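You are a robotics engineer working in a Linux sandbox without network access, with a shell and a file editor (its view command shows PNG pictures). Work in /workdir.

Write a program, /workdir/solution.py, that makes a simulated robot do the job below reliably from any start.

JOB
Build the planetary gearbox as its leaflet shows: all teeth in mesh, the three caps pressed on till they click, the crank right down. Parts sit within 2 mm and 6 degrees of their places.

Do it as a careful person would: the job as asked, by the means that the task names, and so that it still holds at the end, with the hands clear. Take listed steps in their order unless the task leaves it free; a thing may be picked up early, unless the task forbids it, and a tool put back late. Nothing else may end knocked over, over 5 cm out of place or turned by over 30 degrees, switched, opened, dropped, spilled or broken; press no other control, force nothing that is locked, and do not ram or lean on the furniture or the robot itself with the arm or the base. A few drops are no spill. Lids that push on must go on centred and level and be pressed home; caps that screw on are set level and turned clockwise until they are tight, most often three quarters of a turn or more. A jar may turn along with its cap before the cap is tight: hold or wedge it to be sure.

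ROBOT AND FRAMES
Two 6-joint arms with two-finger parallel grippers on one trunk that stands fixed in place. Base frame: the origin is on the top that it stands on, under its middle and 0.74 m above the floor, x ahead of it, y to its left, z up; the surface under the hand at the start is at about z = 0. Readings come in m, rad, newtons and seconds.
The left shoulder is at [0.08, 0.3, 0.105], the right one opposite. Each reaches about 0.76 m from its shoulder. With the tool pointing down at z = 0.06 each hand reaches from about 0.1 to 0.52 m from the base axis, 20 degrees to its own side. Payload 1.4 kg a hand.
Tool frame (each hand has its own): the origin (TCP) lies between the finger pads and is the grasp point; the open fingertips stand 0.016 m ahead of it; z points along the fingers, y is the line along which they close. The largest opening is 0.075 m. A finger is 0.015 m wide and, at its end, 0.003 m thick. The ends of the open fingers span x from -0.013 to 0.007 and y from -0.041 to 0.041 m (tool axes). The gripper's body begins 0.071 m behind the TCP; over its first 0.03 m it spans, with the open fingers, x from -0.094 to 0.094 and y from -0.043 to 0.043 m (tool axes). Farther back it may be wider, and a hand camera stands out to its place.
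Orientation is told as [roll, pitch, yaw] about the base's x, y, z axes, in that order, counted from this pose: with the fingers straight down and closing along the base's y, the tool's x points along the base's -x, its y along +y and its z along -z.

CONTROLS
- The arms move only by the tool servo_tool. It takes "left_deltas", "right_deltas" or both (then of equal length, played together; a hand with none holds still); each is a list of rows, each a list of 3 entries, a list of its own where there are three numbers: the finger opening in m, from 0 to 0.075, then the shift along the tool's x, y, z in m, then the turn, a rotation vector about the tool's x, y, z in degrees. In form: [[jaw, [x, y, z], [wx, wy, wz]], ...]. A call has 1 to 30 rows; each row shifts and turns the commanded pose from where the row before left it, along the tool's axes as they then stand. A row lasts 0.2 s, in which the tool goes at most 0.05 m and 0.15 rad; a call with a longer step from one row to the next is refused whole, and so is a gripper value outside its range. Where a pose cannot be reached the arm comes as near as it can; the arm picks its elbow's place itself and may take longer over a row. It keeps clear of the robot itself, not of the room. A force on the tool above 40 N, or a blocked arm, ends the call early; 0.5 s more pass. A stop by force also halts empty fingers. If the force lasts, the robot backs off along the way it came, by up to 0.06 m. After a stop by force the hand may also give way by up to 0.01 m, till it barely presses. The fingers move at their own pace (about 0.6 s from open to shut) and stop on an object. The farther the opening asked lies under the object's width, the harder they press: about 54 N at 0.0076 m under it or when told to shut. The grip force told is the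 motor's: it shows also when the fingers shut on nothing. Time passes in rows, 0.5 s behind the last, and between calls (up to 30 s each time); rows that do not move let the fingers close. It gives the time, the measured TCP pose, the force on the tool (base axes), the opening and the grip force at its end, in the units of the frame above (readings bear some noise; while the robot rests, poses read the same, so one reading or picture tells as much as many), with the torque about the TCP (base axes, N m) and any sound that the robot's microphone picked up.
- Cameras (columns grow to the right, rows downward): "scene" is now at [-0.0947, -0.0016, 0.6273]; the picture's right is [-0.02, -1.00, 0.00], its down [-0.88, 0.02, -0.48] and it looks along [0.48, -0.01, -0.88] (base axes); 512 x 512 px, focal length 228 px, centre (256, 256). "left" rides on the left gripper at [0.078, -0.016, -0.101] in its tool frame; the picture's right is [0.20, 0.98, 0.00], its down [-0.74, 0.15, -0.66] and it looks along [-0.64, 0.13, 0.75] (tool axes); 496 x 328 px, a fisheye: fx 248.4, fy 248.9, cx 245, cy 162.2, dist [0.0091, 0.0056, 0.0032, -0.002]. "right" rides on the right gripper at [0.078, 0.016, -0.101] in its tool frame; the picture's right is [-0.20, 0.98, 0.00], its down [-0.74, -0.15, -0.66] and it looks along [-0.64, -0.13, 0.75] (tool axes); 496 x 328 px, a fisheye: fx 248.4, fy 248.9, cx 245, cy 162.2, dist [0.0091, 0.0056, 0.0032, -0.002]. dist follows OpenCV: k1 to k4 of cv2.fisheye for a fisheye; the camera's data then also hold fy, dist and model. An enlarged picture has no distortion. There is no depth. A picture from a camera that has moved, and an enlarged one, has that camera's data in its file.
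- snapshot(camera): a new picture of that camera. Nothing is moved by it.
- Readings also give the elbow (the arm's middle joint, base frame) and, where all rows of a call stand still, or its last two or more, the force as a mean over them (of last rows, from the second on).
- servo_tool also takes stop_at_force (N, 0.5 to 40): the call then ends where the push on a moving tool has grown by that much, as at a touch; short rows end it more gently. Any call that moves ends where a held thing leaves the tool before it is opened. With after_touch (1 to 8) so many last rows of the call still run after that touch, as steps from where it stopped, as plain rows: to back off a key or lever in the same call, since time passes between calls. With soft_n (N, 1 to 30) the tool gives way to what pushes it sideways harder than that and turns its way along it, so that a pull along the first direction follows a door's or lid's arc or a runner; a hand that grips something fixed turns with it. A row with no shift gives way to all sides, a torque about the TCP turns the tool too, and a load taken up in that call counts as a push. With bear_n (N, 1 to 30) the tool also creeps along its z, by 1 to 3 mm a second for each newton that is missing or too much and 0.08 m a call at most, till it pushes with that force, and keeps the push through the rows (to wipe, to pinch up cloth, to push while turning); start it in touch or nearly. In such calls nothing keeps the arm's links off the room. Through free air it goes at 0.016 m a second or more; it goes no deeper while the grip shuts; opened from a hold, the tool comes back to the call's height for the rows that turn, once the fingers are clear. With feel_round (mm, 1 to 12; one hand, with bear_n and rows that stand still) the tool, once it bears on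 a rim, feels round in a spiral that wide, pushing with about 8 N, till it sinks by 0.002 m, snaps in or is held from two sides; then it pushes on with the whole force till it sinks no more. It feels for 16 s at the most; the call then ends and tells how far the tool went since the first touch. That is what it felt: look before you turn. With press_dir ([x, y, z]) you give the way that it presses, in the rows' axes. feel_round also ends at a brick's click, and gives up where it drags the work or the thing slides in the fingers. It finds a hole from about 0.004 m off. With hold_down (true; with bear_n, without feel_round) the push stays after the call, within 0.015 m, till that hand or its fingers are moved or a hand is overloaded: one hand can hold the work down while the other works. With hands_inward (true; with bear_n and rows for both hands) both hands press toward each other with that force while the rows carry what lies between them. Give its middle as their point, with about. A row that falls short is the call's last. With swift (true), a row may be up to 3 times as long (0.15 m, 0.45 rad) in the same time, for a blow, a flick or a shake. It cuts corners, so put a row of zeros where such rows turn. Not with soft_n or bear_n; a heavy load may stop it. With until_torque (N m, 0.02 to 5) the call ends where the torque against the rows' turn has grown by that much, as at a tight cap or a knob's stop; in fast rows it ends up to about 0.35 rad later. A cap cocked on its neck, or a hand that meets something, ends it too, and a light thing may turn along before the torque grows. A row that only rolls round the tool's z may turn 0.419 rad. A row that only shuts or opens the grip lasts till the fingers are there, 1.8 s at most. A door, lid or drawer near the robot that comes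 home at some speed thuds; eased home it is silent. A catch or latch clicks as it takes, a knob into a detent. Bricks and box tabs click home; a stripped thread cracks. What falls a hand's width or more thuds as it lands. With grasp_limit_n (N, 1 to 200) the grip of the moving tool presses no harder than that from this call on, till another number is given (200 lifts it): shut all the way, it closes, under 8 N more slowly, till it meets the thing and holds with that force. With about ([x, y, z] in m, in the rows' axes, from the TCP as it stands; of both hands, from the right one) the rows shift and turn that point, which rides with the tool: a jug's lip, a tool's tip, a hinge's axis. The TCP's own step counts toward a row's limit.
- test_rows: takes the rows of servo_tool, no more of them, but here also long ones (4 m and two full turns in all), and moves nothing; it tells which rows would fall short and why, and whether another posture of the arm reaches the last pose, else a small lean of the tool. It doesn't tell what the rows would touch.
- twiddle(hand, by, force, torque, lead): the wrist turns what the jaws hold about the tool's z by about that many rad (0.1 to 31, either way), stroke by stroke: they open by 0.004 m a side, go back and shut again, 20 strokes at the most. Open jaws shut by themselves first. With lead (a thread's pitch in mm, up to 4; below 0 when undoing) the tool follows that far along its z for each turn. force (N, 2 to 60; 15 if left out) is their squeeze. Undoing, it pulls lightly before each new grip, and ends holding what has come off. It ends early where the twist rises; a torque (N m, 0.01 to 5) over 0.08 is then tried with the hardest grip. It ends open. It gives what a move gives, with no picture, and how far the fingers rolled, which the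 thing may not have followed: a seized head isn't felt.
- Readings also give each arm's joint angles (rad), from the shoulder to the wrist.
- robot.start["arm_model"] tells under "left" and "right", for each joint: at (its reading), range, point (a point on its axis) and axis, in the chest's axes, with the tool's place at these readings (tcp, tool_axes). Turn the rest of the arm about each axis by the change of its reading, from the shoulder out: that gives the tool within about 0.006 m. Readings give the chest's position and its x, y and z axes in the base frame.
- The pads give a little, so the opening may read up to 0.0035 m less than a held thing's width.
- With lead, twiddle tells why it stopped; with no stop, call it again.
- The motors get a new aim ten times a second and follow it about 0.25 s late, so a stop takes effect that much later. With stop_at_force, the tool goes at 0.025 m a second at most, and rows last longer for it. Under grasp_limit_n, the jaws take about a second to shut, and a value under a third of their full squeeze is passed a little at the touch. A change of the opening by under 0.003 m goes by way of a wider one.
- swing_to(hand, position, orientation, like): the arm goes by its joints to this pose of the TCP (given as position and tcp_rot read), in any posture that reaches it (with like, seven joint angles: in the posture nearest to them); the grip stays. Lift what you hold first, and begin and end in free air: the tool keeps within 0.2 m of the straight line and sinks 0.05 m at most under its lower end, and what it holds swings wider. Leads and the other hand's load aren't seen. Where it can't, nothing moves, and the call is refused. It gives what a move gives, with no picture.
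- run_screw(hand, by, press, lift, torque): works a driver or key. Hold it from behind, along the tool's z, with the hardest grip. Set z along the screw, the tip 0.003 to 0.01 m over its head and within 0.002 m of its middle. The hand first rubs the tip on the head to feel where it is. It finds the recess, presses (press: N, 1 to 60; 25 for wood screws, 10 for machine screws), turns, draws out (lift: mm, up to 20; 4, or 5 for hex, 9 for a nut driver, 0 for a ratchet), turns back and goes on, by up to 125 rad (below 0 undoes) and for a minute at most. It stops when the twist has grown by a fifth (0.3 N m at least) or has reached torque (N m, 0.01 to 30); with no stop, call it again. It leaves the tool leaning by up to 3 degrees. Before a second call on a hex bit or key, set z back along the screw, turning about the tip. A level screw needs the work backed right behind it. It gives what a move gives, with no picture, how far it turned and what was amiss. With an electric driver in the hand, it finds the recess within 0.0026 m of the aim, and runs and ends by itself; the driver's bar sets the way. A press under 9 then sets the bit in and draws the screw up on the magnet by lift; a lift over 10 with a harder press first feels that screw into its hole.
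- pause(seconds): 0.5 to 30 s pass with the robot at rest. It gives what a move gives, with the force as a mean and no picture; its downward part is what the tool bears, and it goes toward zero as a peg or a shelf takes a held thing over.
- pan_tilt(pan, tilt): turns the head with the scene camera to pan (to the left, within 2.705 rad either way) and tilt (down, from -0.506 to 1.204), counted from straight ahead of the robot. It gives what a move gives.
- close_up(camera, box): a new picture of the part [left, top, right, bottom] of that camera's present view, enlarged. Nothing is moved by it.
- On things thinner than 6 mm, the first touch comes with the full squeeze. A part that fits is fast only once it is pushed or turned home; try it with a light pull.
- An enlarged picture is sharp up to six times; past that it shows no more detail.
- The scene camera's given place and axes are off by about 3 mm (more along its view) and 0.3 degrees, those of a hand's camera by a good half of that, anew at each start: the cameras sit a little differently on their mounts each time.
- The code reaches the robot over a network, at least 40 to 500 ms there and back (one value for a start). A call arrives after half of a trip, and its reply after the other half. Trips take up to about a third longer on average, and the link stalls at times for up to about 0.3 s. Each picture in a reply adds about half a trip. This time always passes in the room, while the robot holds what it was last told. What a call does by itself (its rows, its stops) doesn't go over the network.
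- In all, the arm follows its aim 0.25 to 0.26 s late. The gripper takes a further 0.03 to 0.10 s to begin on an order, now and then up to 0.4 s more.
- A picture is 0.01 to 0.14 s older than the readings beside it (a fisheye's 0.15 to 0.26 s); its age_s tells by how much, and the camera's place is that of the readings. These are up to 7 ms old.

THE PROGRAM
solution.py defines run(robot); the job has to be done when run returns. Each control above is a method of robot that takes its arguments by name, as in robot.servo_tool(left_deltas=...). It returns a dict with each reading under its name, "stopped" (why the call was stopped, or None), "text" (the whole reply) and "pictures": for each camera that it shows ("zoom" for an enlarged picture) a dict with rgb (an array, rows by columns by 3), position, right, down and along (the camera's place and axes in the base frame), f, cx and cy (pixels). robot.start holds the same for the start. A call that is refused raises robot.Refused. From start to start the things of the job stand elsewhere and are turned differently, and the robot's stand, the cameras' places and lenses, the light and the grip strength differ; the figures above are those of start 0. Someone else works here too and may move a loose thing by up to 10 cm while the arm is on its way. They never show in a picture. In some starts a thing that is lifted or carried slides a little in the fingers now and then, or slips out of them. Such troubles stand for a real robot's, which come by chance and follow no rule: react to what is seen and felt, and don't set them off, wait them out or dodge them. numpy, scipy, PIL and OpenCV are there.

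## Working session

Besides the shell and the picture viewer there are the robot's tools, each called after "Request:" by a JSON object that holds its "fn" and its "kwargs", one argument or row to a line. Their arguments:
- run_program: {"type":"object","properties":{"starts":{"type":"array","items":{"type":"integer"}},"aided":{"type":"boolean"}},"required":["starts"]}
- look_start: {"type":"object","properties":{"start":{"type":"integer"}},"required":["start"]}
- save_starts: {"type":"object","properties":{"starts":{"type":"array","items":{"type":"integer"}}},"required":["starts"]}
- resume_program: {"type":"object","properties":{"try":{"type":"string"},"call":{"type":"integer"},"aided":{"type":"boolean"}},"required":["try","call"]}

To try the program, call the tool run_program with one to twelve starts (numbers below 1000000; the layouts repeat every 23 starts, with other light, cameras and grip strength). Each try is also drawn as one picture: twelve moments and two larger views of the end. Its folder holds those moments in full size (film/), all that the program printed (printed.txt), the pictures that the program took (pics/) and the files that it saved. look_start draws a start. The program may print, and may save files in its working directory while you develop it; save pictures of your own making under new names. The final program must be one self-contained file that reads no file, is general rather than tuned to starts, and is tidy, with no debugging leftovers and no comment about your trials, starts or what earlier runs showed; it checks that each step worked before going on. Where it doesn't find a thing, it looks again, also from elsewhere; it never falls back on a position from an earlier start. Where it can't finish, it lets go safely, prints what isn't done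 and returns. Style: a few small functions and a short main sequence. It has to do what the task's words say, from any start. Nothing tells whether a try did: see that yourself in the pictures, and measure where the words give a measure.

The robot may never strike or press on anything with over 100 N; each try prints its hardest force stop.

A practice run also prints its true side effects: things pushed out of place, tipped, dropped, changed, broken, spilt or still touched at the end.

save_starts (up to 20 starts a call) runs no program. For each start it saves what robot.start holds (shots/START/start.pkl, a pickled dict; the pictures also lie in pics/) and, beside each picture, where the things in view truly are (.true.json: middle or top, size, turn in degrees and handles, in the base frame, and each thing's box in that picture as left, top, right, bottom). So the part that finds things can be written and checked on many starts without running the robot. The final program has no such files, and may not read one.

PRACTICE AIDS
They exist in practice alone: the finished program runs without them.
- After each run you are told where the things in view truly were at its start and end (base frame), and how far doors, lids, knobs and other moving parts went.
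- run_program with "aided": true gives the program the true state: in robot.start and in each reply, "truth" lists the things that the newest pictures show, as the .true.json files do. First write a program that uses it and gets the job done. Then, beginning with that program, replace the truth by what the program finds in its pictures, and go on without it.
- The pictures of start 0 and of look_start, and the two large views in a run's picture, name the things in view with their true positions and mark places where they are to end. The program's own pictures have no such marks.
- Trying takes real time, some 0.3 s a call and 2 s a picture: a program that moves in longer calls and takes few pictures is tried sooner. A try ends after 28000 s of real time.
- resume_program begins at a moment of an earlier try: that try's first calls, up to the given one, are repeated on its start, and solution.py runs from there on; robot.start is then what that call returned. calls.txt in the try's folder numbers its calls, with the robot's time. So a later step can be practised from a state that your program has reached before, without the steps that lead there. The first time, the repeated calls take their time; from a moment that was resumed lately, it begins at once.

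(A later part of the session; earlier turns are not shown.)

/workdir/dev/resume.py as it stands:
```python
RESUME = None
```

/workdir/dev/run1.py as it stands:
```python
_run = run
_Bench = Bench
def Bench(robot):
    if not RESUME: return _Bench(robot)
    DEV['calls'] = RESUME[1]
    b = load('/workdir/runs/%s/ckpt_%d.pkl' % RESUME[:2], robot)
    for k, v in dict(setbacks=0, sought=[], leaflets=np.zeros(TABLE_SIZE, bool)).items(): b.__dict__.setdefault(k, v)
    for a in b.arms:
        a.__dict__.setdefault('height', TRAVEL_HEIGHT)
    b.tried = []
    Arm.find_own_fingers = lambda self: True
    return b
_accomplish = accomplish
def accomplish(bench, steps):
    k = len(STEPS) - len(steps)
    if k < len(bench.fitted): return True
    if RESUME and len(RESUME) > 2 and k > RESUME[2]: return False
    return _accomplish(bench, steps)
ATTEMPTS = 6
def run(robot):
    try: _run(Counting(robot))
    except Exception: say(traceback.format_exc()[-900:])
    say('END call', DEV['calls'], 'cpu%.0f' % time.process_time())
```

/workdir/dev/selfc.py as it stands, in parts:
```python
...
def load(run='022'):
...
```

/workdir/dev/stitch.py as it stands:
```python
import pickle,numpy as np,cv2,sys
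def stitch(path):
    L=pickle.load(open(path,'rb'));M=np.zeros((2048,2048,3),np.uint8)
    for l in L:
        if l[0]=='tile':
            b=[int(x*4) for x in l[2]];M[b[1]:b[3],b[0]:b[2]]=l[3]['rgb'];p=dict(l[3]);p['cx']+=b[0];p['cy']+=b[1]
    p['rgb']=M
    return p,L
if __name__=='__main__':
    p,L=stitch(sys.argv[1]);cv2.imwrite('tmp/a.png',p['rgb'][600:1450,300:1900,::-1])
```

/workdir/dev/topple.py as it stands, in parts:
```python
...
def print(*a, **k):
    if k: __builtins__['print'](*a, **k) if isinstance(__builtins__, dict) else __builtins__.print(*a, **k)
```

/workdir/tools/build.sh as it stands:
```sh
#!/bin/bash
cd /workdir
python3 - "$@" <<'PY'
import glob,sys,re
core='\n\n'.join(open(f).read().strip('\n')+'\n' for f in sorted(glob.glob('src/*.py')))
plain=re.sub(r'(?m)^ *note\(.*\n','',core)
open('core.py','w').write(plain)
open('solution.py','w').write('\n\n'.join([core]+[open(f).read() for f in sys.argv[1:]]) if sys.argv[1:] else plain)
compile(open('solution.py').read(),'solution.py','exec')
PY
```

View /workdir/runs/040_start12/film.png

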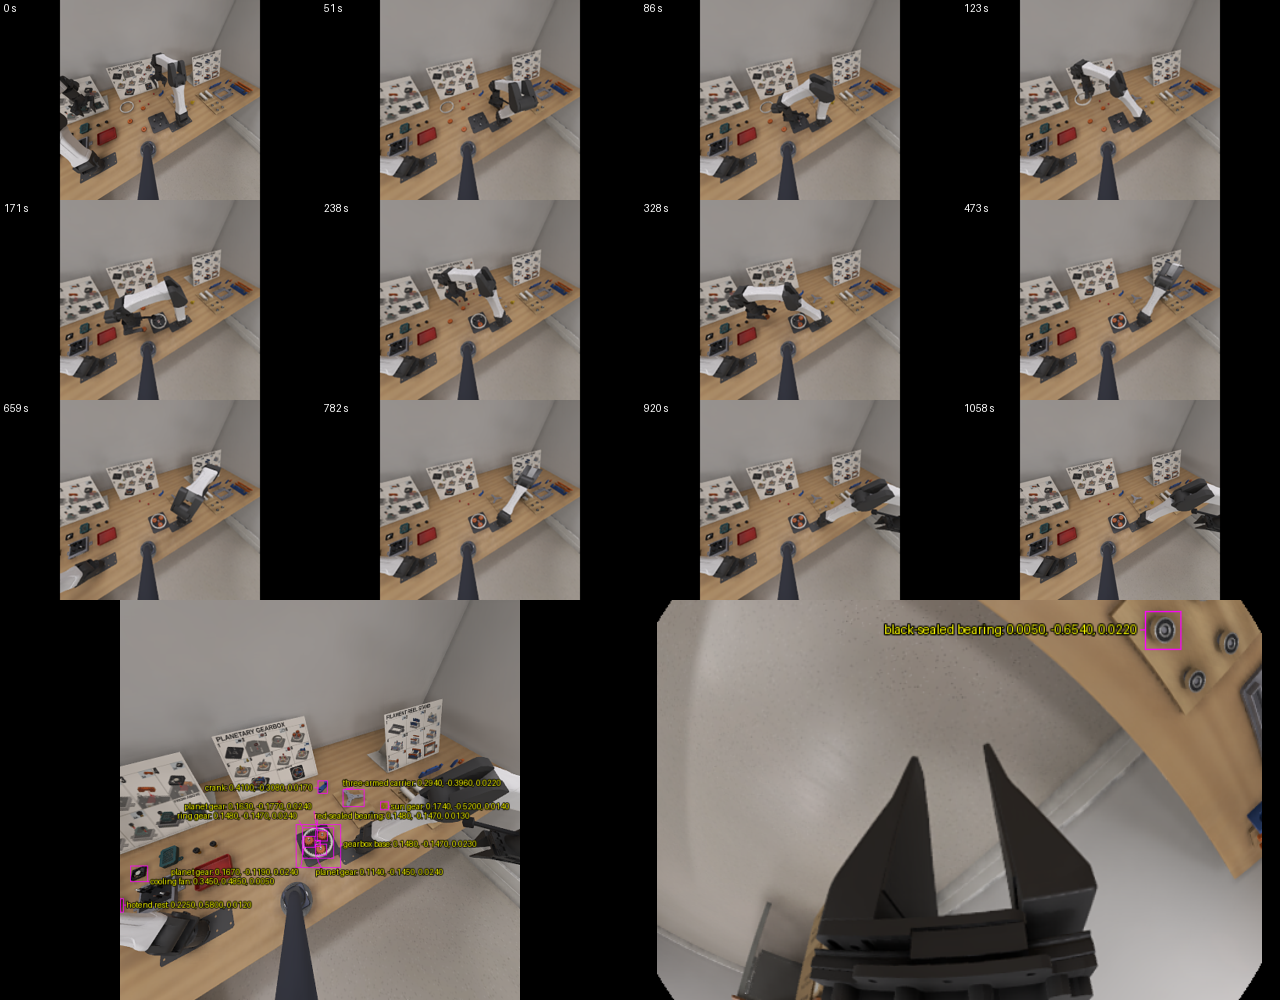

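View /workdir/runs/040_start19/film.png

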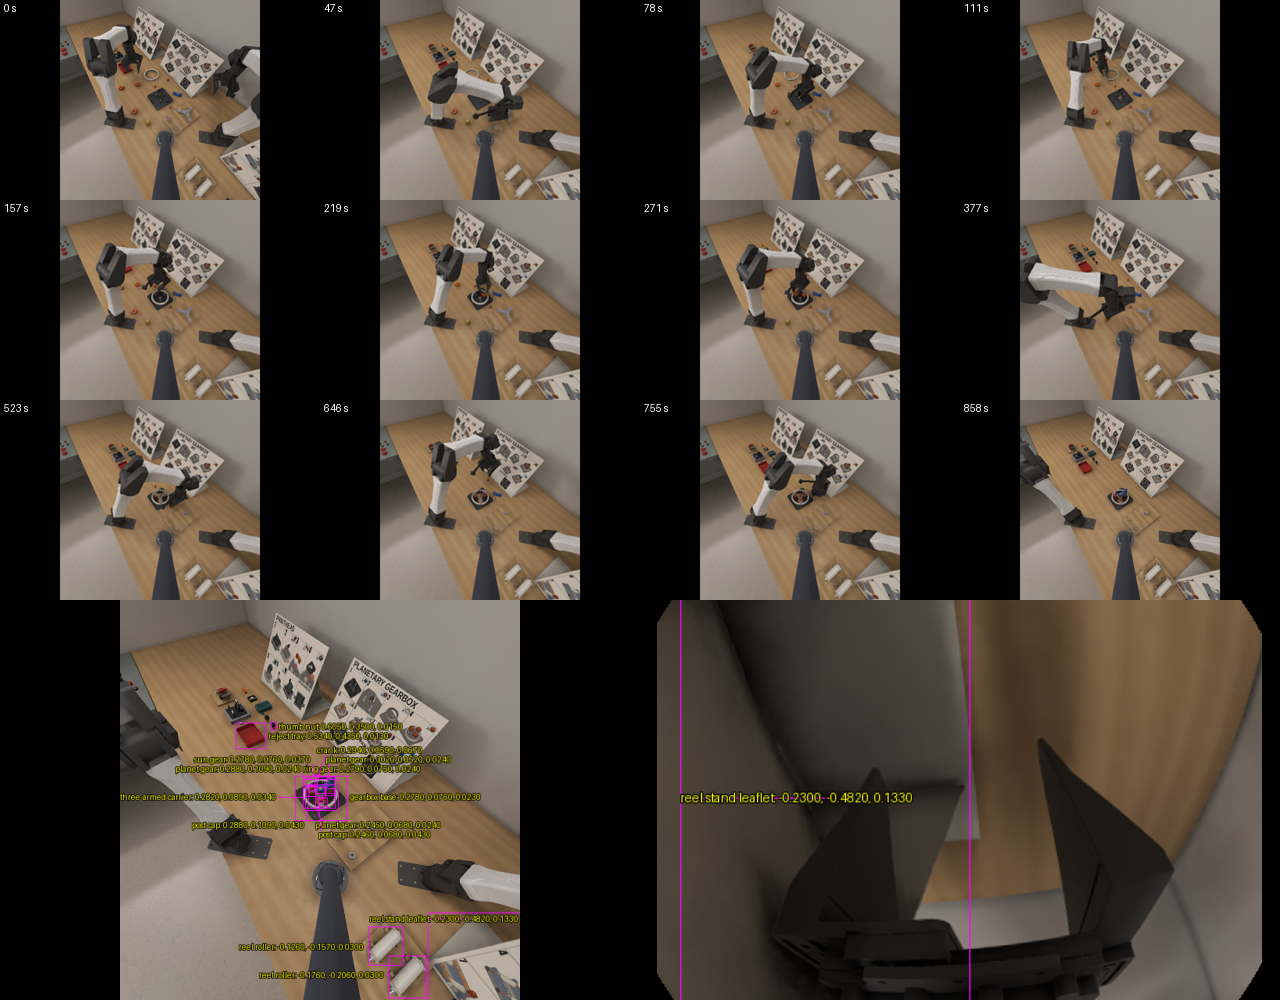

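```bash
cd /workdir && cp solution.py tmp/solution_040.py && cat src/60_bench.py src/70_plan.py
```

```text
# ---------------------------------------------------------------- what is known of the bench

PARKING = [{"left": (0.9, 0.4, 1.25), "right": (-2.3, 0.4, 1.25)},
           {"left": (2.2, 0.4, 1.25), "right": (-1.2, -0.5, 2.0)},
           {"left": (1.2, -0.5, 2.0), "right": (0.3, 0.1, 1.45)}]
CLOSE_FIT = NEAR_REACHES, np.repeat([0.005, 0.025], 3)
WIDE_FIT = FAR_REACHES, np.repeat([0.02, 0.1], 3)
SPIN_FIT = (8, 5, 3, 2), (0.002, 0.002, 0.002, 0.01, 0.01, 0.2)
NUDGES = [about(a * DEG) for a in (8, -8, 20, -20) for about in (ry, rz, rx)]
SWINGS = [ry(side * a * DEG) for a in range(32, 100, 12) for side in (1, -1)]


class Bench:
    """The arms, the base with the parts fitted so far, the loose parts, and what else is in the way."""

    def __init__(self, robot):
        self.robot, self.arms = robot, [Arm(robot, "left"), Arm(robot, "right")]
        self.base, self.fitted, self.loose, self.pegs, self.tried, self.sought = None, [], [], [], [], []
        self.clutter, self.leaflets, self.vacant = np.zeros((0, 3)), np.zeros(TABLE_SIZE, bool), None
        self.hold, self.setbacks = None, 0

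    def assembly(self):
        return [self.base, *self.fitted]

    def gears(self, kind):
        return [part for part in self.fitted if part.kind is kind]

    def obstacles(self, but=None):
        parts = [part for part in self.assembly() + self.loose if part and part is not but]
        return np.vstack([self.clutter, *[part.points for part in parts]])

    def travel(self, arm, goal):
        points = self.obstacles()
        arm.rise()
        arm.sweep(goal, points[points[:, 2] > 0.065])

    def park(self, arm, variant=0):
        q = np.r_[PARKING[variant][arm.side], 1.45, 0, 0]
        if abs(q - arm.q).max() > 0.15:
            self.travel(arm, arm.pose(q))

    def approach(self, arm, tool):
        """Brings one arm above a pose, with the other out of its way."""
        self.park(self.arms[arm is self.arms[0]])
        self.travel(arm, arm.lookout(tool, arm.height))

    def panorama(self):
        """The table as the scene camera sees it, put together from enlarged tiles."""
        whole = self.robot.start["pictures"]["scene"]
        view, size = View(whole, camera_pose(whole)), len(whole["rgb"])
        uv = view.project(frame(), np.mgrid[-0.04:0.56:0.02, -0.72:0.48:0.02, 0:1].reshape(3, -1).T)
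        rgb = np.zeros((4 * size, 4 * size, 3), np.uint8)
        for i, j in np.unique(uv[view.covers(uv)] * 4 // size, axis=0).astype(int) * size:
            box = [int(v) // 4 for v in (i, j, i + size, j + size)]
            tile = self.robot.close_up(camera="scene", box=box)["pictures"]["zoom"]
            rgb[j:j + size, i:i + size] = tile["rgb"]
            whole = dict(tile, rgb=rgb, cx=tile["cx"] + i, cy=tile["cy"] + j)
        return View(whole, camera_pose(whole), colour_cast(rgb))

    def survey(self, wanted):
        """Parks the arms, in one way after another, till the scene camera shows the base and the next part."""
        for k in range(len(PARKING)):
            for arm in sorted(self.arms, key=lambda arm: arm.tool[2, 3]):
                self.park(arm, (self.setbacks // 3 + k) % len(PARKING))
            if self.hold and self.hold.is_lost():
                self.hold = None
            with suppress(Trouble):
                self.read(Plan(self.panorama()), wanted[bool(self.hold):])
                if self.hold or self.nearest(wanted[0]):
                    return
        raise Trouble(f"the base and a {wanted[0].name} are not both to be seen")

    def find_base(self, plan):
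        """Finds the base in the scene: by its colour while it is bare, later near where it was."""
        found = [f.pose for f in find(BASE, plan) if f.score > 0.82 or not self.base]
        if found:
            self.base = self.base or Part(BASE, found[0])
            self.put_base(found[0])
        elif self.base:
            self.follow_base(self.arms[0], plan.view, 0.11)
        else:
            raise Trouble("the base is not to be seen")

    def read(self, plan, wanted):
        untouched = not self.base
        self.find_base(plan)
        base, self.loose = self.base.pose, []
        self.base.anchor = base[:3, 3] * (1, 1, 0)
        self.put_base(frame(self.base.anchor) @ rz(yaw(base)))
        for kind in dict.fromkeys(wanted):
            found = [f.pose for f in find(kind, plan, floor=kind.peg) if f.score > 0.65 - 0.04 * self.setbacks]
            parts = [Part(kind, raised(pose, -base[2, 3])) for pose in found]
            for part in parts if untouched else ():
                lay_flat(part, plan.view)
            parts = [part for part in parts if self.is_new(part, plan.view)]
            self.loose += sorted(parts, key=self.visits)[:wanted.count(kind)]
        self.pegs += [part.middle for part in self.loose if untouched and part.kind.peg]
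        self.map_clutter(plan)

    def visits(self, part):
        """How often a hand has set out for this spot in the present step."""
        return sum(norm((part.middle - spot)[:2]) < 0.02 for spot in self.sought)

    def nearest(self, kind):
        """The loose part of a kind that is nearest to the base, if any is known."""
        parts = [part for part in self.loose if part.kind is kind]
        return min(parts, key=lambda part: self.visits(part) // 2 + norm(part.middle - self.base.middle), default=None)

    def is_new(self, part, view, but=None):
        """Whether a part that a view shows belongs to this job and is not just a known one of the same colour."""
        twins = [o for o in self.fitted + self.loose if o.kind.colour == part.kind.colour and o.kind is not RING]
        ray = unit(part.middle - view.pose[:3, 3])
        apart = [norm(np.cross(ray, part.middle - twin.middle)) > 0.011 for twin in twins if twin is not but]
        return all(apart) and norm(part.middle - self.base.middle) < 0.56

    def map_clutter(self, plan):
        """Takes what is not wood, a known part or an arm's foot for an obstacle; the leaflets rise from their edges."""
        other = np.uint8(plan.seen & ~plan.masks["wood"])
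        eye = plan.view.pose[:3, 3]
        for points in (part.points[::5] for part in self.assembly() + self.loose):
            for i, j in (shadow(points, eye) - TABLE_CORNER) / MM:
                cv2.circle(other, (int(j), int(i)), 10, 0, -1)
        other = cv2.morphologyEx(other, cv2.MORPH_OPEN, np.ones((5, 5)))
        other = cv2.morphologyEx(other, cv2.MORPH_CLOSE, np.ones((9, 9)))
        self.vacant = cv2.distanceTransform(np.uint8(plan.seen & (other == 0)), cv2.DIST_L2, 5) * MM
        for i, j in (np.int32((arm.plate[:2] - TABLE_CORNER) / MM) for arm in self.arms):
            other[i - 48:i + 48, j - 115:j + 115] = 0
        _, labels, boxes, _ = cv2.connectedComponentsWithStats(other)
        self.leaflets |= ((boxes[:, 4] > 5000) & (boxes[:, 1] * MM + TABLE_CORNER[0] > 0.24))[labels]
        heights = np.where(self.leaflets, 2.0 * np.cumsum(self.leaflets, 0), 45 * other)[::4, ::4] * MM
        self.clutter = np.c_[np.argwhere(heights) * 4 * MM + TABLE_CORNER, heights[heights > 0].clip(0, 0.27)]

    def put_base(self, pose):
        change = pose @ inv(self.base.pose)
        for part in self.assembly():
            part.pose = change @ part.pose

    def screens(self, arm, part, also=()):
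        """What may hide a part from a hand camera."""
        near = self.assembly() if norm(part.middle - self.base.middle) < 0.2 else []
        return [arm.fingers()] + [(other.kind.mesh, other.pose) for other in [*also, *near] if other is not part]

    def track(self, arm, part, view, within, also=()):
        """Where a part is in a view, given that it is about where it was or has swung between the fingertips."""
        mesh, screens, held = part.kind.mesh, self.screens(arm, part, also), self.hold and self.hold.part is part
        pivot = arm.tool @ FINGERTIPS if held else frame(part.middle, arm.tool[:3, :3])
        best = Fit(part.pose, 0.0, 0.0)
        for k, turned in enumerate([frame()] * 3 + NUDGES + (SWINGS if held else [])):
            guess = slide(mesh, pivot @ turned @ inv(pivot) @ part.pose, view, screens, within) if k else part.pose
            for spin in np.arange(0, 0.9 * part.kind.period, part.kind.pitch):
                pose, score, length = fit(mesh, guess @ rz(spin), [view], screens, *(WIDE_FIT if k > 1 else CLOSE_FIT))
                score -= min(0.12, 0.3 * tilt(inv(part.pose) @ pose)) + 0.02 * (k > 1)
                best = max(best, Fit(pose, score, length), key=lambda f: (f.score - 0.35) * f.length**0.4)
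            if k > 1 and best.score > 0.62:
                break
        if best.score < 0.43:
            raise Trouble(f"the {part.kind.name} is not where it was")
        return best.pose

    def follow_base(self, arm, view, within, also=()):
        """Finds the base anew in a view: roughly by the bodies of all that is assembled, then by its own edges."""
        before, screens = self.base.pose, [arm.fingers(), *[(part.kind.mesh, part.pose) for part in also]]
        lofts = [apply(inv(before) @ part.pose, part.kind.mesh.lofts[0]) for part in self.fitted]
        bodies, best = Mesh(BASE.mesh.lofts + lofts), Fit(before, 0.45, 0.0)
        for k, spin in enumerate(np.array([0, 0, 6, -6, 12, -12, 3, -3, 20, -20]) * DEG):
            guess = slide(bodies, before @ rz(spin), view, screens, within, level=True)
            self.put_base(fit(bodies, guess, [view], screens, *WIDE_FIT).pose if k or within > 0.01 else guess)
            found = fit(BASE.mesh, self.base.pose, [view], self.screens(arm, self.base, also), *CLOSE_FIT)
            best = max(best, found, key=lambda f: f.score)
            if k and best.score > 0.68:
                break
        self.put_base(best.pose)
        if not best.length:
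            raise Trouble("the base is not where it was")

    def see_base(self, arm, within, also):
        self.follow_base(arm, arm.look(self.base.points, max(5 * MM, within / 2)), within, also)
        self.put_base(arm.learn_from(self.base))

    def see_fitted(self, arm, kind, also):
        """Measures how the fitted gears of a kind are turned now."""
        view = arm.look(np.vstack([gear.points for gear in self.gears(kind)]), 5 * MM)
        for gear in self.gears(kind):
            screens, best = self.screens(arm, gear, also), Fit(gear.pose, 0.45, 0.0)
            for spin in kind.spins(10 * DEG):
                found = fit(kind.mesh, gear.pose @ rz(spin), [view], screens, *SPIN_FIT)
                if found.length > 100 and found.score > best.score + 0.04 * bool(spin):
                    best = found
            gear.pose = best.pose


def lay_flat(part, view):
    """Sets a part that the scene camera saw about level exactly onto the table or its peg."""
    kind, eye = part.kind, view.pose[:3, 3]
    if tilt(part.pose) < 6 * DEG or kind is CAP:
        floor = kind.peg if part.pose[2, 3] > kind.peg / 2 else 0.0
        middle = eye + (part.middle - eye) * (floor + kind.middle[2] - eye[2]) / (part.middle[2] - eye[2])
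        part.pose = frame(middle) @ rz(yaw(part.pose)) @ frame(-kind.middle)
        part.anchor = part.pose[:3, 3]
# ---------------------------------------------------------------- choosing an arm and a grasp

Grasp = namedtuple("Grasp", "pose width cost")
Move = namedtuple("Move", "cost arm grasp goal", defaults=[None] * 3)
SPREAD, RELEASE, CRAMPED = 12 * MM, 6 * MM, 100
JOINT_MARGIN = np.array([0.05, 0.05, 0.15, 0.03, 0.1, 0.15])
LEANS = np.arange(-50, 51, 2) * DEG
BODY_CORNERS = np.array([(x, y, -71) for x in (-94, 94) for y in (-45, 45)]) * MM


def grasps(part):
    """Tool poses, in a part's axes, that hold it with the hand coming from above and clear of what it lies on."""
    floor = bottom(part.pose, part.kind.points)
    for point, heading, depth, width, spare in part.kind.holds:
        upright = frame(point * MM) @ rz(heading)
        if abs((part.pose @ upright)[2, 1]) > 0.35:
            continue
        beside = part.kind.points[abs(apply(inv(upright), part.kind.points)[:, 1]) > (width / 2 + 2) * MM]
        for lean in np.arange(-180, 180, 10 if tilt(part.pose) < 1 else 5) * DEG:
            tip = np.array([1 - 3 * np.sin(2 * lean), 0, 15.7 - depth + min(2.5, depth) * abs(np.sin(2 * lean))]) * MM
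            pose = upright @ ry(lean) @ FINGERS_DOWN @ frame(-tip)
            if (part.pose @ pose)[2, 2] < -0.7 and bottom(part.pose @ pose, BODY_CORNERS) > floor + 0.016:
                hidden = apply(inv(pose), part.kind.middle)[0] < -0.024
                slant = np.sin(min(abs(lean), TAU / 4)) / depth
                fouled = np.clip(-clearance(pose, width * MM, width * MM + SPREAD, beside)[0] / MM, 0, 3)
                yield Grasp(pose, width * MM, 100 * slant**2 + 2 * hidden + 10 * fouled + CRAMPED * spare)


def strain(arm, tool, width, opening, obstacles, span=(0, 0.012)):
    """How awkward it is to work between two heights over a tool pose; infinite if joints or obstacles forbid it."""
    low, high = (arm.solve(raised(tool, height)) for height in span)
    leeway = (np.array([low - LOWEST, high - LOWEST, HIGHEST - low, HIGHEST - high]) / JOINT_MARGIN).min()
    if leeway < -1:
        return np.inf
    room = min(arm.room(low, opening), arm.room(high, opening))
    fingers, body = clearance(tool, width, opening, obstacles)
    body = min(body, bottom(tool, BODY_CORNERS) - 3 * MM)
    if fingers < -5 * MM or body < 0 or room < -0.02:
        return np.inf
    beside = clearance(raised(tool, 2 * MM), width, opening, obstacles)[0]
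    tight = np.array([3 - beside / (2.5 * MM), 2 - body / 0.015, 6 - room / (5 * MM)]).clip(0)
    posture = 4 * max(0, 0.9 - high[2]) + (low[5] / 1.8)**4 + 2 * (1 - tool[2, 2]**2) + 20 * tool[2, 1]**2
    return posture + tight @ tight + CRAMPED * (leeway < 1 or fingers < 0 or body < 6 * MM or room < 5 * MM)


def nearby(points, pose):
    return points[norm(points[:, :2] - pose[:2, 3], axis=1) < 0.11 + points[:, 2].clip(0, 0.15)]


def ways_to_take(bench, part, obstacles, inertia=1):
    """Moves that take a part, the best first; cramped ones only if there are no others. Those like one that failed
    rank lower."""
    points, moves = nearby(obstacles, part.pose), []
    failed = [(arm, T) for arm, T in bench.tried if norm(T[:3, 3] - part.middle) < part.kind.radius + 0.03]
    for grasp in grasps(part):
        if grasp.cost >= CRAMPED and any(move.cost < CRAMPED for move in moves):
            break
        tool = part.pose @ grasp.pose
        for arm in bench.arms:
            cost = grasp.cost + strain(arm, tool, grasp.width, grasp.width + SPREAD, points)
            shunned = sum(1 + 4 * (norm(T - tool) < 0.5) for other, T in failed if other is arm)
            if cost < np.inf:
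                way = inertia * min(0.7, norm((arm.tool - tool)[:2] * (0.4, 0.4, 0, 4)))
                moves.append(Move(cost + shunned * (1 + cost / 20) + way, arm, grasp))
    return sorted([move for move in moves if move.cost < CRAMPED] or moves, key=lambda move: move.cost)


def direct_move(bench, ways, step, obstacles, limit=CRAMPED):
    """The best of some ways to hold a part in which it can be put in its place, if there is one."""
    goals, best, known = step.places(bench), Move(limit), {}
    points, span = nearby(obstacles, goals[0]), (-0.035 * bool(step.presses), step.entry - step.let_go + 3 * MM)
    for cost, arm, grasp, _ in ways:
        for goal in goals if cost < best.cost else ():
            tool = raised(goal, step.let_go + MM) @ grasp.pose
            key = arm, tuple(np.round(tool[:3], 2).flat)
            if key not in known:
                known[key] = 1.5 * strain(arm, tool, grasp.width, grasp.width + RELEASE, points, span)
            if cost + known[key] < best.cost:
                best = Move(cost + known[key], arm, grasp, goal)
    return best if best.arm else None


def vacant_spots(bench, part, arm):
    """Free places on the table for a part, within reach of this arm and of the one nearest to the base."""
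    free = bench.vacant[::20, ::20] - part.kind.radius
    cells, free = np.argwhere(free > 0.012) * 20 * MM + TABLE_CORNER, free[free > 0.012]
    room = KDTree(bench.obstacles(part)[:, :2]).query(cells)[0] - part.kind.radius
    for peg in bench.pegs:
        room = np.minimum(room, norm(cells - peg[:2], axis=1) - 0.1 - part.kind.radius)
    fitter = min(bench.arms, key=lambda a: abs(norm(a.foot - bench.base.middle) - 0.3))
    cost = 0.2 * norm(cells - part.middle[:2], axis=1) + 2 * (0.04 - room).clip(0) + (0.1 - free).clip(0)
    cost += sum((abs(norm(cells - a.foot[:2], axis=1) - 0.3) - 0.08).clip(0) for a in (arm, fitter))
    return [cells[k] for k in np.argsort(cost) if room[k] > 0.01 and cells[k, 0] > 0.14][:16:2]


def ways_to_right(part, takes):
    """Ways to take a part, each with an attitude that the hand can lean it to without meeting the table, and from
    which it falls upright or, if it is upside down, at least onto its side."""
    ways, tools = [], np.array([ry(lean) @ FINGERS_DOWN for lean in LEANS])
    for move in takes:
        poses = tools @ inv(move.grasp.pose)
        room = np.array([bottom(T, BODY_CORNERS) - bottom(pose, part.kind.points) for T, pose in zip(tools, poses)])
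        amiss = abs(np.array([tilt(T) for T in poses]) - part.kind.rest_tilt) / DEG
        best = np.argmin(amiss + 0.6 * (LEANS / (40 * DEG))**10 + CRAMPED * (room < 0.01))
        if amiss[best] < (10 if part.kind.rest_tilt else 35) or tilt(part.pose) > 135 * DEG:
            ways.append((move._replace(cost=move.cost + amiss[best]), poses[best]))
    return sorted(ways, key=lambda way: way[0].cost)


def laid_down(kind, move, attitude, where, obstacles):
    """A move that ends with the part resting on the table in some attitude."""
    foot = np.r_[apply(attitude, kind.middle)[:2], bottom(attitude, kind.mesh.vertices)]
    goal, width = where @ frame(-foot) @ attitude, move.grasp.width
    cost = strain(move.arm, goal @ move.grasp.pose, width, width + SPREAD, obstacles)
    return move._replace(goal=goal, cost=move.cost + cost)


def detour_move(bench, part, takes, step):
    """The best way to put a part down elsewhere, or more upright, so that it can be taken anew."""
    kind, points, moves = part.kind, bench.obstacles(part), []
    righting = ways_to_right(part, takes)
    ways = righting or [(move, part.pose) for move in takes]
    for arm in bench.arms:
        own = [way for way in ways if way[0].arm is arm][:4]
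        for spot in vacant_spots(bench, part, arm) if own else ():
            near = nearby(points, frame((*spot, 0)))
            for where in (frame((*spot, 0)) @ rz(k * TAU / 12) for k in range(12)):
                moves.append(min((laid_down(kind, *way, where, near) for way in own), key=lambda move: move.cost))
    moves = sorted((move for move in moves if move.cost < np.inf), key=lambda move: move.cost)
    if not moves:
        raise Trouble(f"no way to take the {kind.name}")

    def whole_cost(move):
        after = Part(kind, move.goal)
        anew = ways_to_take(bench, after, points)
        if righting:
            sequels = [direct_move(bench, anew[:8], step, points)]
        else:
            sequels = [sequel for sequel, _ in ways_to_right(after, anew)]
        return move.cost + min([CRAMPED] + [sequel.cost for sequel in sequels if sequel])

    return min((moves[k] for k in np.unique(np.geomspace(1, len(moves), 30).astype(int)) - 1), key=whole_cost)


def best_move(bench, part, step, inertia):
    points = bench.obstacles(part)
    takes = ways_to_take(bench, part, points, inertia)
    return direct_move(bench, takes, step, points) or detour_move(bench, part, takes, step)
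```

```bash
cd /workdir && ls runs/040_start12 runs/040_start12/film; ls runs/040_start12/pics | wc -l; sed -n 300,380p runs/040_start12/calls.txt | cut -c1-110; cat src/50_kinematics.py src/25_kinds.py
```

```text
runs/040_start12:
calls.txt
film
film.png
pics
printed.txt
solution.py

runs/040_start12/film:
00_0s.png
01_51s.png
02_86s.png
03_123s.png
04_171s.png
05_238s.png
06_328s.png
07_473s.png
08_659s.png
09_782s.png
10_920s.png
11_1058s.png
588
300 366.1 s close_up
301 367.8 s servo_tool
302 369.0 s pause
303 369.2 s close_up
304 369.7 s close_up
305 371.3 s servo_tool
306 372.9 s servo_tool
307 374.2 s servo_tool
308 375.5 s servo_tool
309 376.8 s pause
310 377.0 s close_up
311 377.5 s close_up
312 381.6 s servo_tool
313 388.4 s servo_tool
314 391.4 s servo_tool
315 392.6 s pause
316 392.8 s close_up
317 398.2 s servo_tool
318 399.4 s pause
319 399.7 s close_up
320 401.5 s servo_tool
321 402.8 s servo_tool
322 404.2 s servo_tool
323 405.5 s servo_tool
324 406.9 s servo_tool
325 408.8 s servo_tool
326 414.4 s servo_tool
327 414.6 s close_up
328 414.9 s close_up
329 415.3 s close_up
330 415.6 s close_up
331 416.0 s close_up
332 416.3 s close_up
333 416.7 s close_up
334 417.0 s close_up
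335 417.4 s close_up
336 417.7 s close_up
337 432.5 s servo_tool
338 433.7 s pause
339 433.9 s close_up
340 439.1 s servo_tool
341 440.3 s pause
342 440.6 s close_up
343 442.4 s servo_tool
344 443.7 s servo_tool
345 445.0 s servo_tool
346 446.4 s servo_tool
347 447.7 s servo_tool
348 449.6 s servo_tool
349 455.4 s servo_tool
350 455.6 s close_up
351 456.0 s close_up
352 456.3 s close_up
353 456.6 s close_up
354 457.0 s close_up
355 457.4 s close_up
356 457.7 s close_up
357 458.0 s close_up
358 458.4 s close_up
359 458.7 s close_up
360 473.3 s servo_tool
361 474.5 s pause
362 474.8 s close_up
363 479.7 s servo_tool
364 481.0 s servo_tool
365 482.3 s pause
366 482.5 s close_up
367 484.3 s servo_tool
368 485.7 s servo_tool
369 487.0 s servo_tool
370 488.4 s servo_tool
371 489.8 s servo_tool
372 491.8 s servo_tool
373 493.9 s servo_tool
374 500.7 s servo_tool
375 501.6 s servo_tool
376 501.9 s close_up
377 502.2 s close_up
378 502.6 s close_up
379 502.9 s close_up
380 503.3 s close_up
# ---------------------------------------------------------------- arm kinematics

UPPER_ARM, FOREARM, FOREARM_BEND, WRIST = 0.264, 0.25224, 0.2402, 0.074
SHOULDER_OUT, SHOULDER_UP = 0.02, 0.105
FINGERS_DOWN, FINGERTIPS = ry(np.pi), frame((0, 0, 0.013))
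WRIST_TO_TOOL = FINGERS_DOWN @ frame((0.044, 0, 0.166))
LOWEST = np.array([-2.55, -1.5, 0.42, -1.51, -1.5, -2.03])
HIGHEST = np.array([2.55, 2.03, 3.02, 1.51, 1.5, 2.03])


def forward(foot, q):
    """Tool pose for the joint angles heading, shoulder, elbow, wrist pitch, wrist roll and spin."""
    fore, pitch = q[1] + q[2] - FOREARM_BEND, q[1] + q[2] + q[3] - np.pi
    out = SHOULDER_OUT + UPPER_ARM * np.sin(q[1]) + FOREARM * np.sin(fore) - WRIST * np.sin(pitch)
    up = SHOULDER_UP + UPPER_ARM * np.cos(q[1]) + FOREARM * np.cos(fore) - WRIST * np.cos(pitch)
    return frame(foot) @ rz(q[0]) @ frame((out, 0, up)) @ ry(pitch) @ rx(q[4]) @ rz(q[5]) @ WRIST_TO_TOOL


def backward(foot, T):
    """Joint angles for a tool pose; beyond reach the arm comes out straight."""
    W = T @ inv(WRIST_TO_TOOL)
    x, y, z = W[:3, 3] - foot
    heading = np.arctan2(y, x)
    R = rz(-heading) @ W
    pitch, roll, spin = np.arctan2(R[0, 2], R[2, 2]), -np.arcsin(R[1, 2]), np.arctan2(R[1, 0], R[1, 1])
    out, up = np.hypot(x, y) - SHOULDER_OUT + WRIST * np.sin(pitch), z - SHOULDER_UP + WRIST * np.cos(pitch)
    bend = np.arccos(np.clip((out**2 + up**2 - UPPER_ARM**2 - FOREARM**2) / (2 * UPPER_ARM * FOREARM), -1, 1))
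    shoulder = np.arctan2(out, up) - np.arctan2(FOREARM * np.sin(bend), UPPER_ARM + FOREARM * np.cos(bend))
    elbow = bend + FOREARM_BEND
    return np.array([heading, shoulder, elbow, pitch + np.pi - shoulder - elbow, roll, spin])


def jacobian(foot, q, point):
    """How a point that rides on the tool shifts and turns with each joint."""
    riding = inv(forward(foot, q)) @ frame(point)
    return np.array([between(frame(point), forward(foot, q + d) @ riding) for d in 1e-5 * np.eye(6)]).T / 1e-5
# ---------------------------------------------------------------- kinds of part

# Where the pads meet a part (mm), the heading of the hand, how far the tips reach past that point, and the width.
# A spare pinch only serves to fetch a part from where no other reaches it; the more spare, the less sure it is.
Pinch = namedtuple("Pinch", "point heading depth width spare")


def pinches(point, count, depth, width, headings=(0,), first=0.0, spare=0):
    angles = first + np.arange(count) * TAU / count
    return [Pinch(apply(rz(a), point), a + h * DEG, depth, width, spare) for a in angles for h in headings]


class Kind:
    """Shape and colour of a part, how often it repeats in a turn, and where it may be held."""

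    def __init__(self, name, mesh, colour, repeats, holds, most_tilt=90, peg=0.0, rest_tilt=0.0):
        self.name, self.mesh, self.colour, self.repeats, self.holds = name, mesh, colour, repeats, holds
        self.most_tilt, self.peg, self.rest_tilt = most_tilt, peg, rest_tilt
        self.points = self.painted = mesh.scatter(2500)
        self.pitch = self.period = TAU / repeats if repeats else 1e-6
        self.middle = self.points.mean(0)
        self.radius = norm(self.points - self.middle, axis=1).max()

    def spins(self, step):
        """Turns about its axis that look different."""
        return np.linspace(0, self.period, max(3, round(self.period / step)) if self.repeats else 1, endpoint=False)


BASE = Kind("base", base_mesh(), "dark", 1, [], 0)
BEARING = Kind("bearing", bearing_mesh(), "red", 0, pinches((0, 0, 6.2), 24, 1.9, 22), peg=18 * MM)
RING = Kind("ring gear", ring_mesh(), "pale", 42, pinches((56.6, 0, 9.5), 21, 4.5, 10.8, (90, -90), TAU / 84), 30)
PLANET = Kind("planet gear", planet_mesh(), "orange", 15, pinches((0, 0, 10.5), 30, 3.5, 41.5, (90,)))
SUN = Kind("sun gear", sun_mesh(), "yellow", 12, pinches((0, 0, 37), 36, 5, 18), 110, rest_tilt=28 * DEG)
CARRIER = Kind("carrier", carrier_mesh(), "pale", 3, pinches((0, 27, 2.3), 3, 2.6, 18, (90, -90)), 50, 19 * MM)
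CAP = Kind("cap", cap_mesh(), "red", 0, pinches((0, 0, 8.5), 24, 4.5, 16), 180)
CRANK = Kind("crank", crank_mesh(), "blue", 1, pinches((0, 0, 5.3), 2, 3.3, 26), 180)
PLANET.holds += pinches((17.5, 0, 8), 15, 3.5, 25.5, (0, 180), TAU / 30, spare=1)
PLANET.holds += pinches((22, 0, 8), 15, 3.5, 10, (0, 180), TAU / 30, spare=1.25)
SUN.holds += pinches((0, 0, 12), 36, 4, 34, spare=1)
CARRIER.holds += pinches((0, 50, 2.3), 3, 2.6, 18, (90, -90), spare=1)
CRANK.holds += pinches((48, 0, 23), 1, 5, 15.5, range(0, 360, 30), spare=1)
SUN.period = TAU / 6
BEARING.painted = lathe([(r, 7) for r in np.linspace(6.5, 9.3, 6)], 120).reshape(-1, 3)


class Part:
    """A part where it was last seen. Its anchor is the place where the scene camera saw it lie flat, if any."""

    def __init__(self, kind, pose):
        self.kind, self.pose, self.anchor = kind, pose, None

    @property
    def points(self):
        return apply(self.pose, self.kind.points)

    @property
    def middle(self):
        return apply(self.pose, self.kind.middle)
```

Request:
{"fn": "save_starts", "kwargs": {
  "starts": [12,19]
}}

```text
shots/12: start.pkl, pics/000_scene.true.json, pics/000_right.true.json, pics/000_left.true.json
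shots/19: start.pkl, pics/000_scene.true.json, pics/000_right.true.json, pics/000_left.true.json
```

```bash
cd /workdir && ls runs/040_start12/pics | grep png | sed -n 100,150p | tr '\n' ' '; grep -c close_up <(head -319 runs/040_start12/calls.txt); python3 - <<'E'
import pickle,json
s=pickle.load(open('shots/19/start.pkl','rb'))
for k in s:
    if k.startswith(('left','right','head')): print(k,s[k])
for c in ('scene','right','left'):
    t=json.load(open(f'shots/19/pics/000_{c}.true.json'))
    print(c,[(x.get('name'),x.get('middle'),x.get('size')) for x in (t if isinstance(t,list) else t['things']) if 'leaflet' in x.get('name','')])
E
```

```text
269_zoom.png 270_zoom.png 277_zoom.png 278_zoom.png 282_zoom.png 287_zoom.png 294_zoom.png 300_zoom.png 303_zoom.png 304_zoom.png 305_zoom.png 308_zoom.png 309_zoom.png 312_zoom.png 313_zoom.png 316_zoom.png 317_zoom.png 321_zoom.png 322_zoom.png 325_zoom.png 326_zoom.png 332_zoom.png 333_zoom.png 337_zoom.png 338_zoom.png 341_zoom.png 342_zoom.png 348_zoom.png 349_zoom.png 355_zoom.png 358_zoom.png 367_zoom.png 368_zoom.png 369_zoom.png 370_zoom.png 371_zoom.png 372_zoom.png 373_zoom.png 374_zoom.png 375_zoom.png 376_zoom.png 379_zoom.png 383_zoom.png 391_zoom.png 392_zoom.png 393_zoom.png 394_zoom.png 395_zoom.png 396_zoom.png 397_zoom.png 398_zoom.png 127
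left_position [0.3964, 0.2951, 0.1192]
left_tcp_rot [-0.009, 0.021, 0.0]
left_wrist_force [-0.6, -1.5, 0.3]
left_torque [0.02, 0.0, -0.02]
left_finger_gap 0.0749
left_finger_force 0.0
left_joint angles [0.009, 0.443, 0.0, 1.307, 1.41, 1.562, 0.009]
left_elbow [0.193, 0.2989, 0.3432]
right_position [0.3037, -0.2957, 0.1257]
right_tcp_rot [0.009, 0.023, -0.002]
right_wrist_force [-0.5, -0.2, -1.2]
right_torque [0.0, 0.03, 0.02]
right_finger_gap 0.0749
right_finger_force 0.0
right_joint angles [0.01, 0.08, 0.0, 1.744, 1.34, 1.562, 0.012]
right_elbow [0.1012, -0.3, 0.3679]
head pan, tilt [0.173, 1.037]
scene []
right []
left []
```

```bash
cd /workdir && python3 - <<'E'
import cv2,numpy as np,glob
fs=sorted(glob.glob('runs/040_start12/pics/*zoom.png'))
import json
hand=[f for f in fs if json.load(open(f[:-4]+'.json'))['position'][2]<0.5 and int(f.split('/')[-1][:3])>=355]
print(hand[:10])
ims=[cv2.resize(cv2.imread(f),(400,400)) for f in hand[:5]]+[cv2.resize(cv2.imread('shots/19/pics/000_scene.png'),(400,400))]
cv2.imwrite('tmp/a.png',np.vstack([np.hstack(ims[:3]),np.hstack(ims[3:])]))
E
```

```text
['runs/040_start12/pics/355_zoom.png', 'runs/040_start12/pics/358_zoom.png', 'runs/040_start12/pics/379_zoom.png', 'runs/040_start12/pics/383_zoom.png', 'runs/040_start12/pics/404_zoom.png', 'runs/040_start12/pics/408_zoom.png', 'runs/040_start12/pics/447_zoom.png', 'runs/040_start12/pics/451_zoom.png', 'runs/040_start12/pics/490_zoom.png', 'runs/040_start12/pics/497_zoom.png']
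```

View /workdir/tmp/a.png

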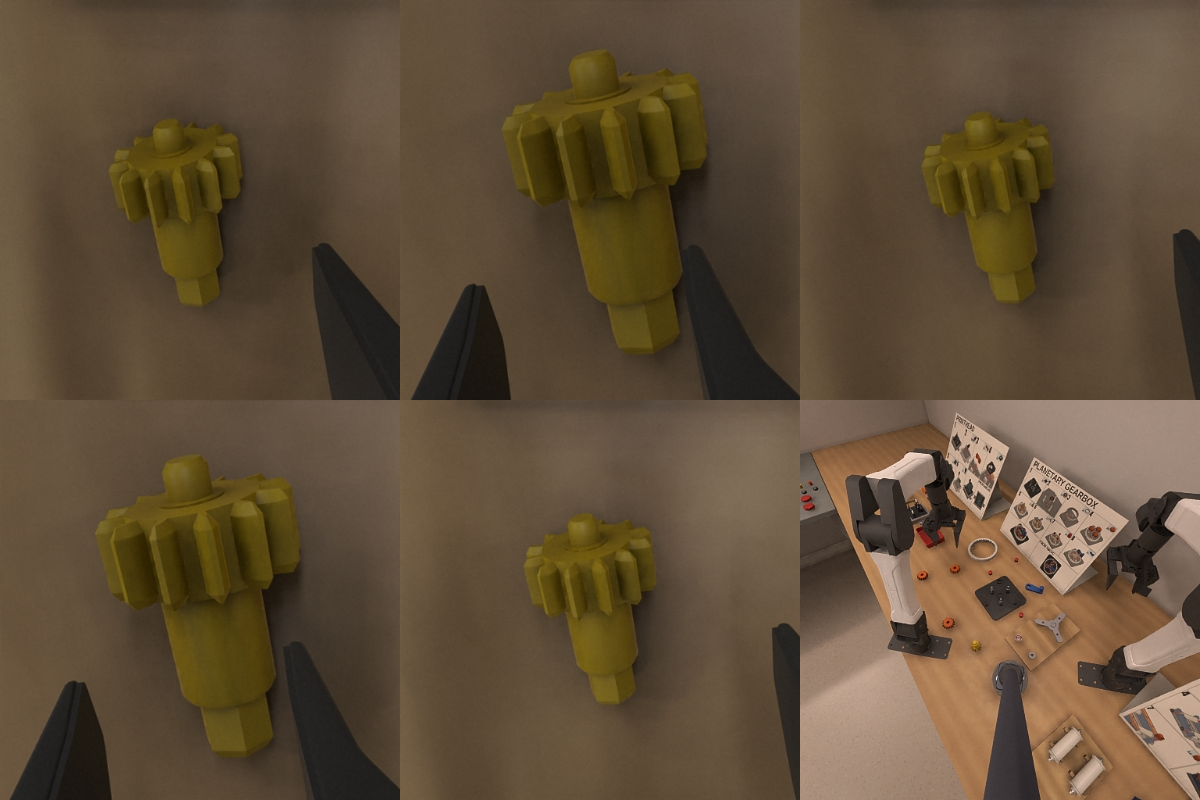

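```bash
cd /workdir && sed -i 's/^ATTEMPTS = 6/ATTEMPTS = 4/' dev/run1.py && tools/build.sh dev/log.py dev/resume.py dev/run1.py && cat dev/common.py
```

```text
import sys;sys.path[:0]=['/workdir','/workdir/dev']
from core import *
import pickle,json,time,glob
from stitch import stitch
from vis import save
np.set_printoptions(precision=2,suppress=True,linewidth=200)
NAMES={'gearbox base':'base','red-sealed bearing':'bearing','ring gear':'ring','planet gear':'planet','sun gear':'sun','three-armed carrier':'carrier','post cap':'cap','crank':'crank'}
def truth(start):
    out=[]
    for t in json.load(open(f'/workdir/shots/{start%23}/pics/000_scene.true.json'))['things']:
        if t['name'] in NAMES:
            k=NAMES[t['name']];T=frame([*t['centre'][:2],max(0,t['foot_top_z'][0])])@rz(t['yaw']*DEG)
            if k=='crank':T=T@frame((-.022,0,0))
            if k=='carrier':T=T@frame((0,-.013,0))
            out.append((k,T,t['tilt']))
    return out
def overlay(view,items,scale=1.5,others=(),gamma=1):
    im=cv2.resize((255*(view.rgb/255)**gamma).astype(np.uint8),None,fx=scale,fy=scale,interpolation=cv2.INTER_CUBIC)
    for k,(m,T) in enumerate(items):
        P,n,_=m.outline(T,view,[x for j,x in enumerate(items) if j!=k]+list(others))
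        for u in (view.project(T,P)+0.5)*scale-0.5:
            cv2.circle(im,tuple(int(x) for x in np.round(u*16)),9,[(0,255,0),(0,255,255),(255,0,255)][k%3],-1,cv2.LINE_AA,4)
    return im
def read_tool(reply, side):
    R = Rotation.from_euler("xyz", reply[side + "_tcp_rot"]).as_matrix()
    return frame(reply[side + "_position"], R) @ FINGERS_DOWN

KINDS={k.name:k for k in (BASE,BEARING,RING,PLANET,SUN,CARRIER,CAP,CRANK)}
def looks(run):
    out=[]
    with open(f'/workdir/runs/{run}/looks.pkl','rb') as f:
        while True:
            try: out.append(pickle.load(f))
            except Exception: break
    return {l['n']:l for l in out}
def views_of(l):
    return [View(dict(rgb=cv2.imdecode(p,1),f=f,cx=c[0]+.5,cy=c[1]+.5),T,cast) for p,f,c,T,cast in l['views']]
def screens_of(l):
    return [(finger_mesh(l['gap']),l['tool'])]+[(KINDS[n].mesh,T) for n,T in l['others'] if norm(T[:3,3]-l['guess'][:3,3])<.2]
def pic(path):
    d=json.load(open(path.replace('.png','.json')));d['rgb']=cv2.imread(path)[...,::-1].copy()
    return d
def moves(run):
    out=[]
    with open(f'/workdir/runs/{run}/moves.pkl','rb') as f:
        while True:
            try: out.append(pickle.load(f))
            except Exception: break
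    return out
def ints(v):return ' '.join('%4d'%round(x) for x in v)
def panoramas(run):
    """stitched scene views of a run, in order"""
    out=[];last=-9
    for f in sorted(glob.glob(f'/workdir/runs/{run}/pics/*_zoom.json'),key=lambda f:int(f.split('/')[-1].split('_')[0])):
        d=json.load(open(f));n=int(f.split('/')[-1].split('_')[0])
        if d['position'][2]<0.55:continue
        if not out or any((t['cx'],t['cy'])==(d['cx'],d['cy']) for t in out[-1]):out.append([])
        last=n;out[-1].append(pic(f.replace('.json','.png')))
    V=[]
    for tiles in out:
        rgb=np.zeros((2048,2048,3),np.uint8)
        for t in tiles:
            i,j=(int(round((1024-t[k])/512))*512 for k in('cx','cy'));rgb[j:j+512,i:i+512]=t['rgb'];w=dict(t,rgb=rgb,cx=t['cx']+i,cy=t['cy']+j)
        V.append(View(w,camera_pose(w),colour_cast(rgb)))
    return V
class Fake:
    def __init__(s,start):s.start=pickle.load(open(f'/workdir/shots/{start%23}/start.pkl','rb'))
    def test_rows(s,**k):return dict(text='')
def checkpoint(run,call=None):
    import core
    fs=sorted(glob.glob(f'/workdir/runs/{run}/ckpt_*.pkl'),key=lambda f:int(f.split('_')[-1][:-4]))
    u=pickle.Unpickler(open(fs[-1] if call is None else f'/workdir/runs/{run}/ckpt_{call}.pkl','rb'))
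    u.persistent_load=lambda s:None if s=='r' else KINDS[s[1:]] if s[0]=='k' else getattr(core,s[1:])
    b=u.load();b.__dict__.setdefault('sought',[]);b.__dict__.setdefault('leaflets',np.zeros(TABLE_SIZE,bool));b.tried=[t for t in b.tried if len(t)==2];[a.__dict__.setdefault('height',TRAVEL_HEIGHT) for a in b.arms];return b
```

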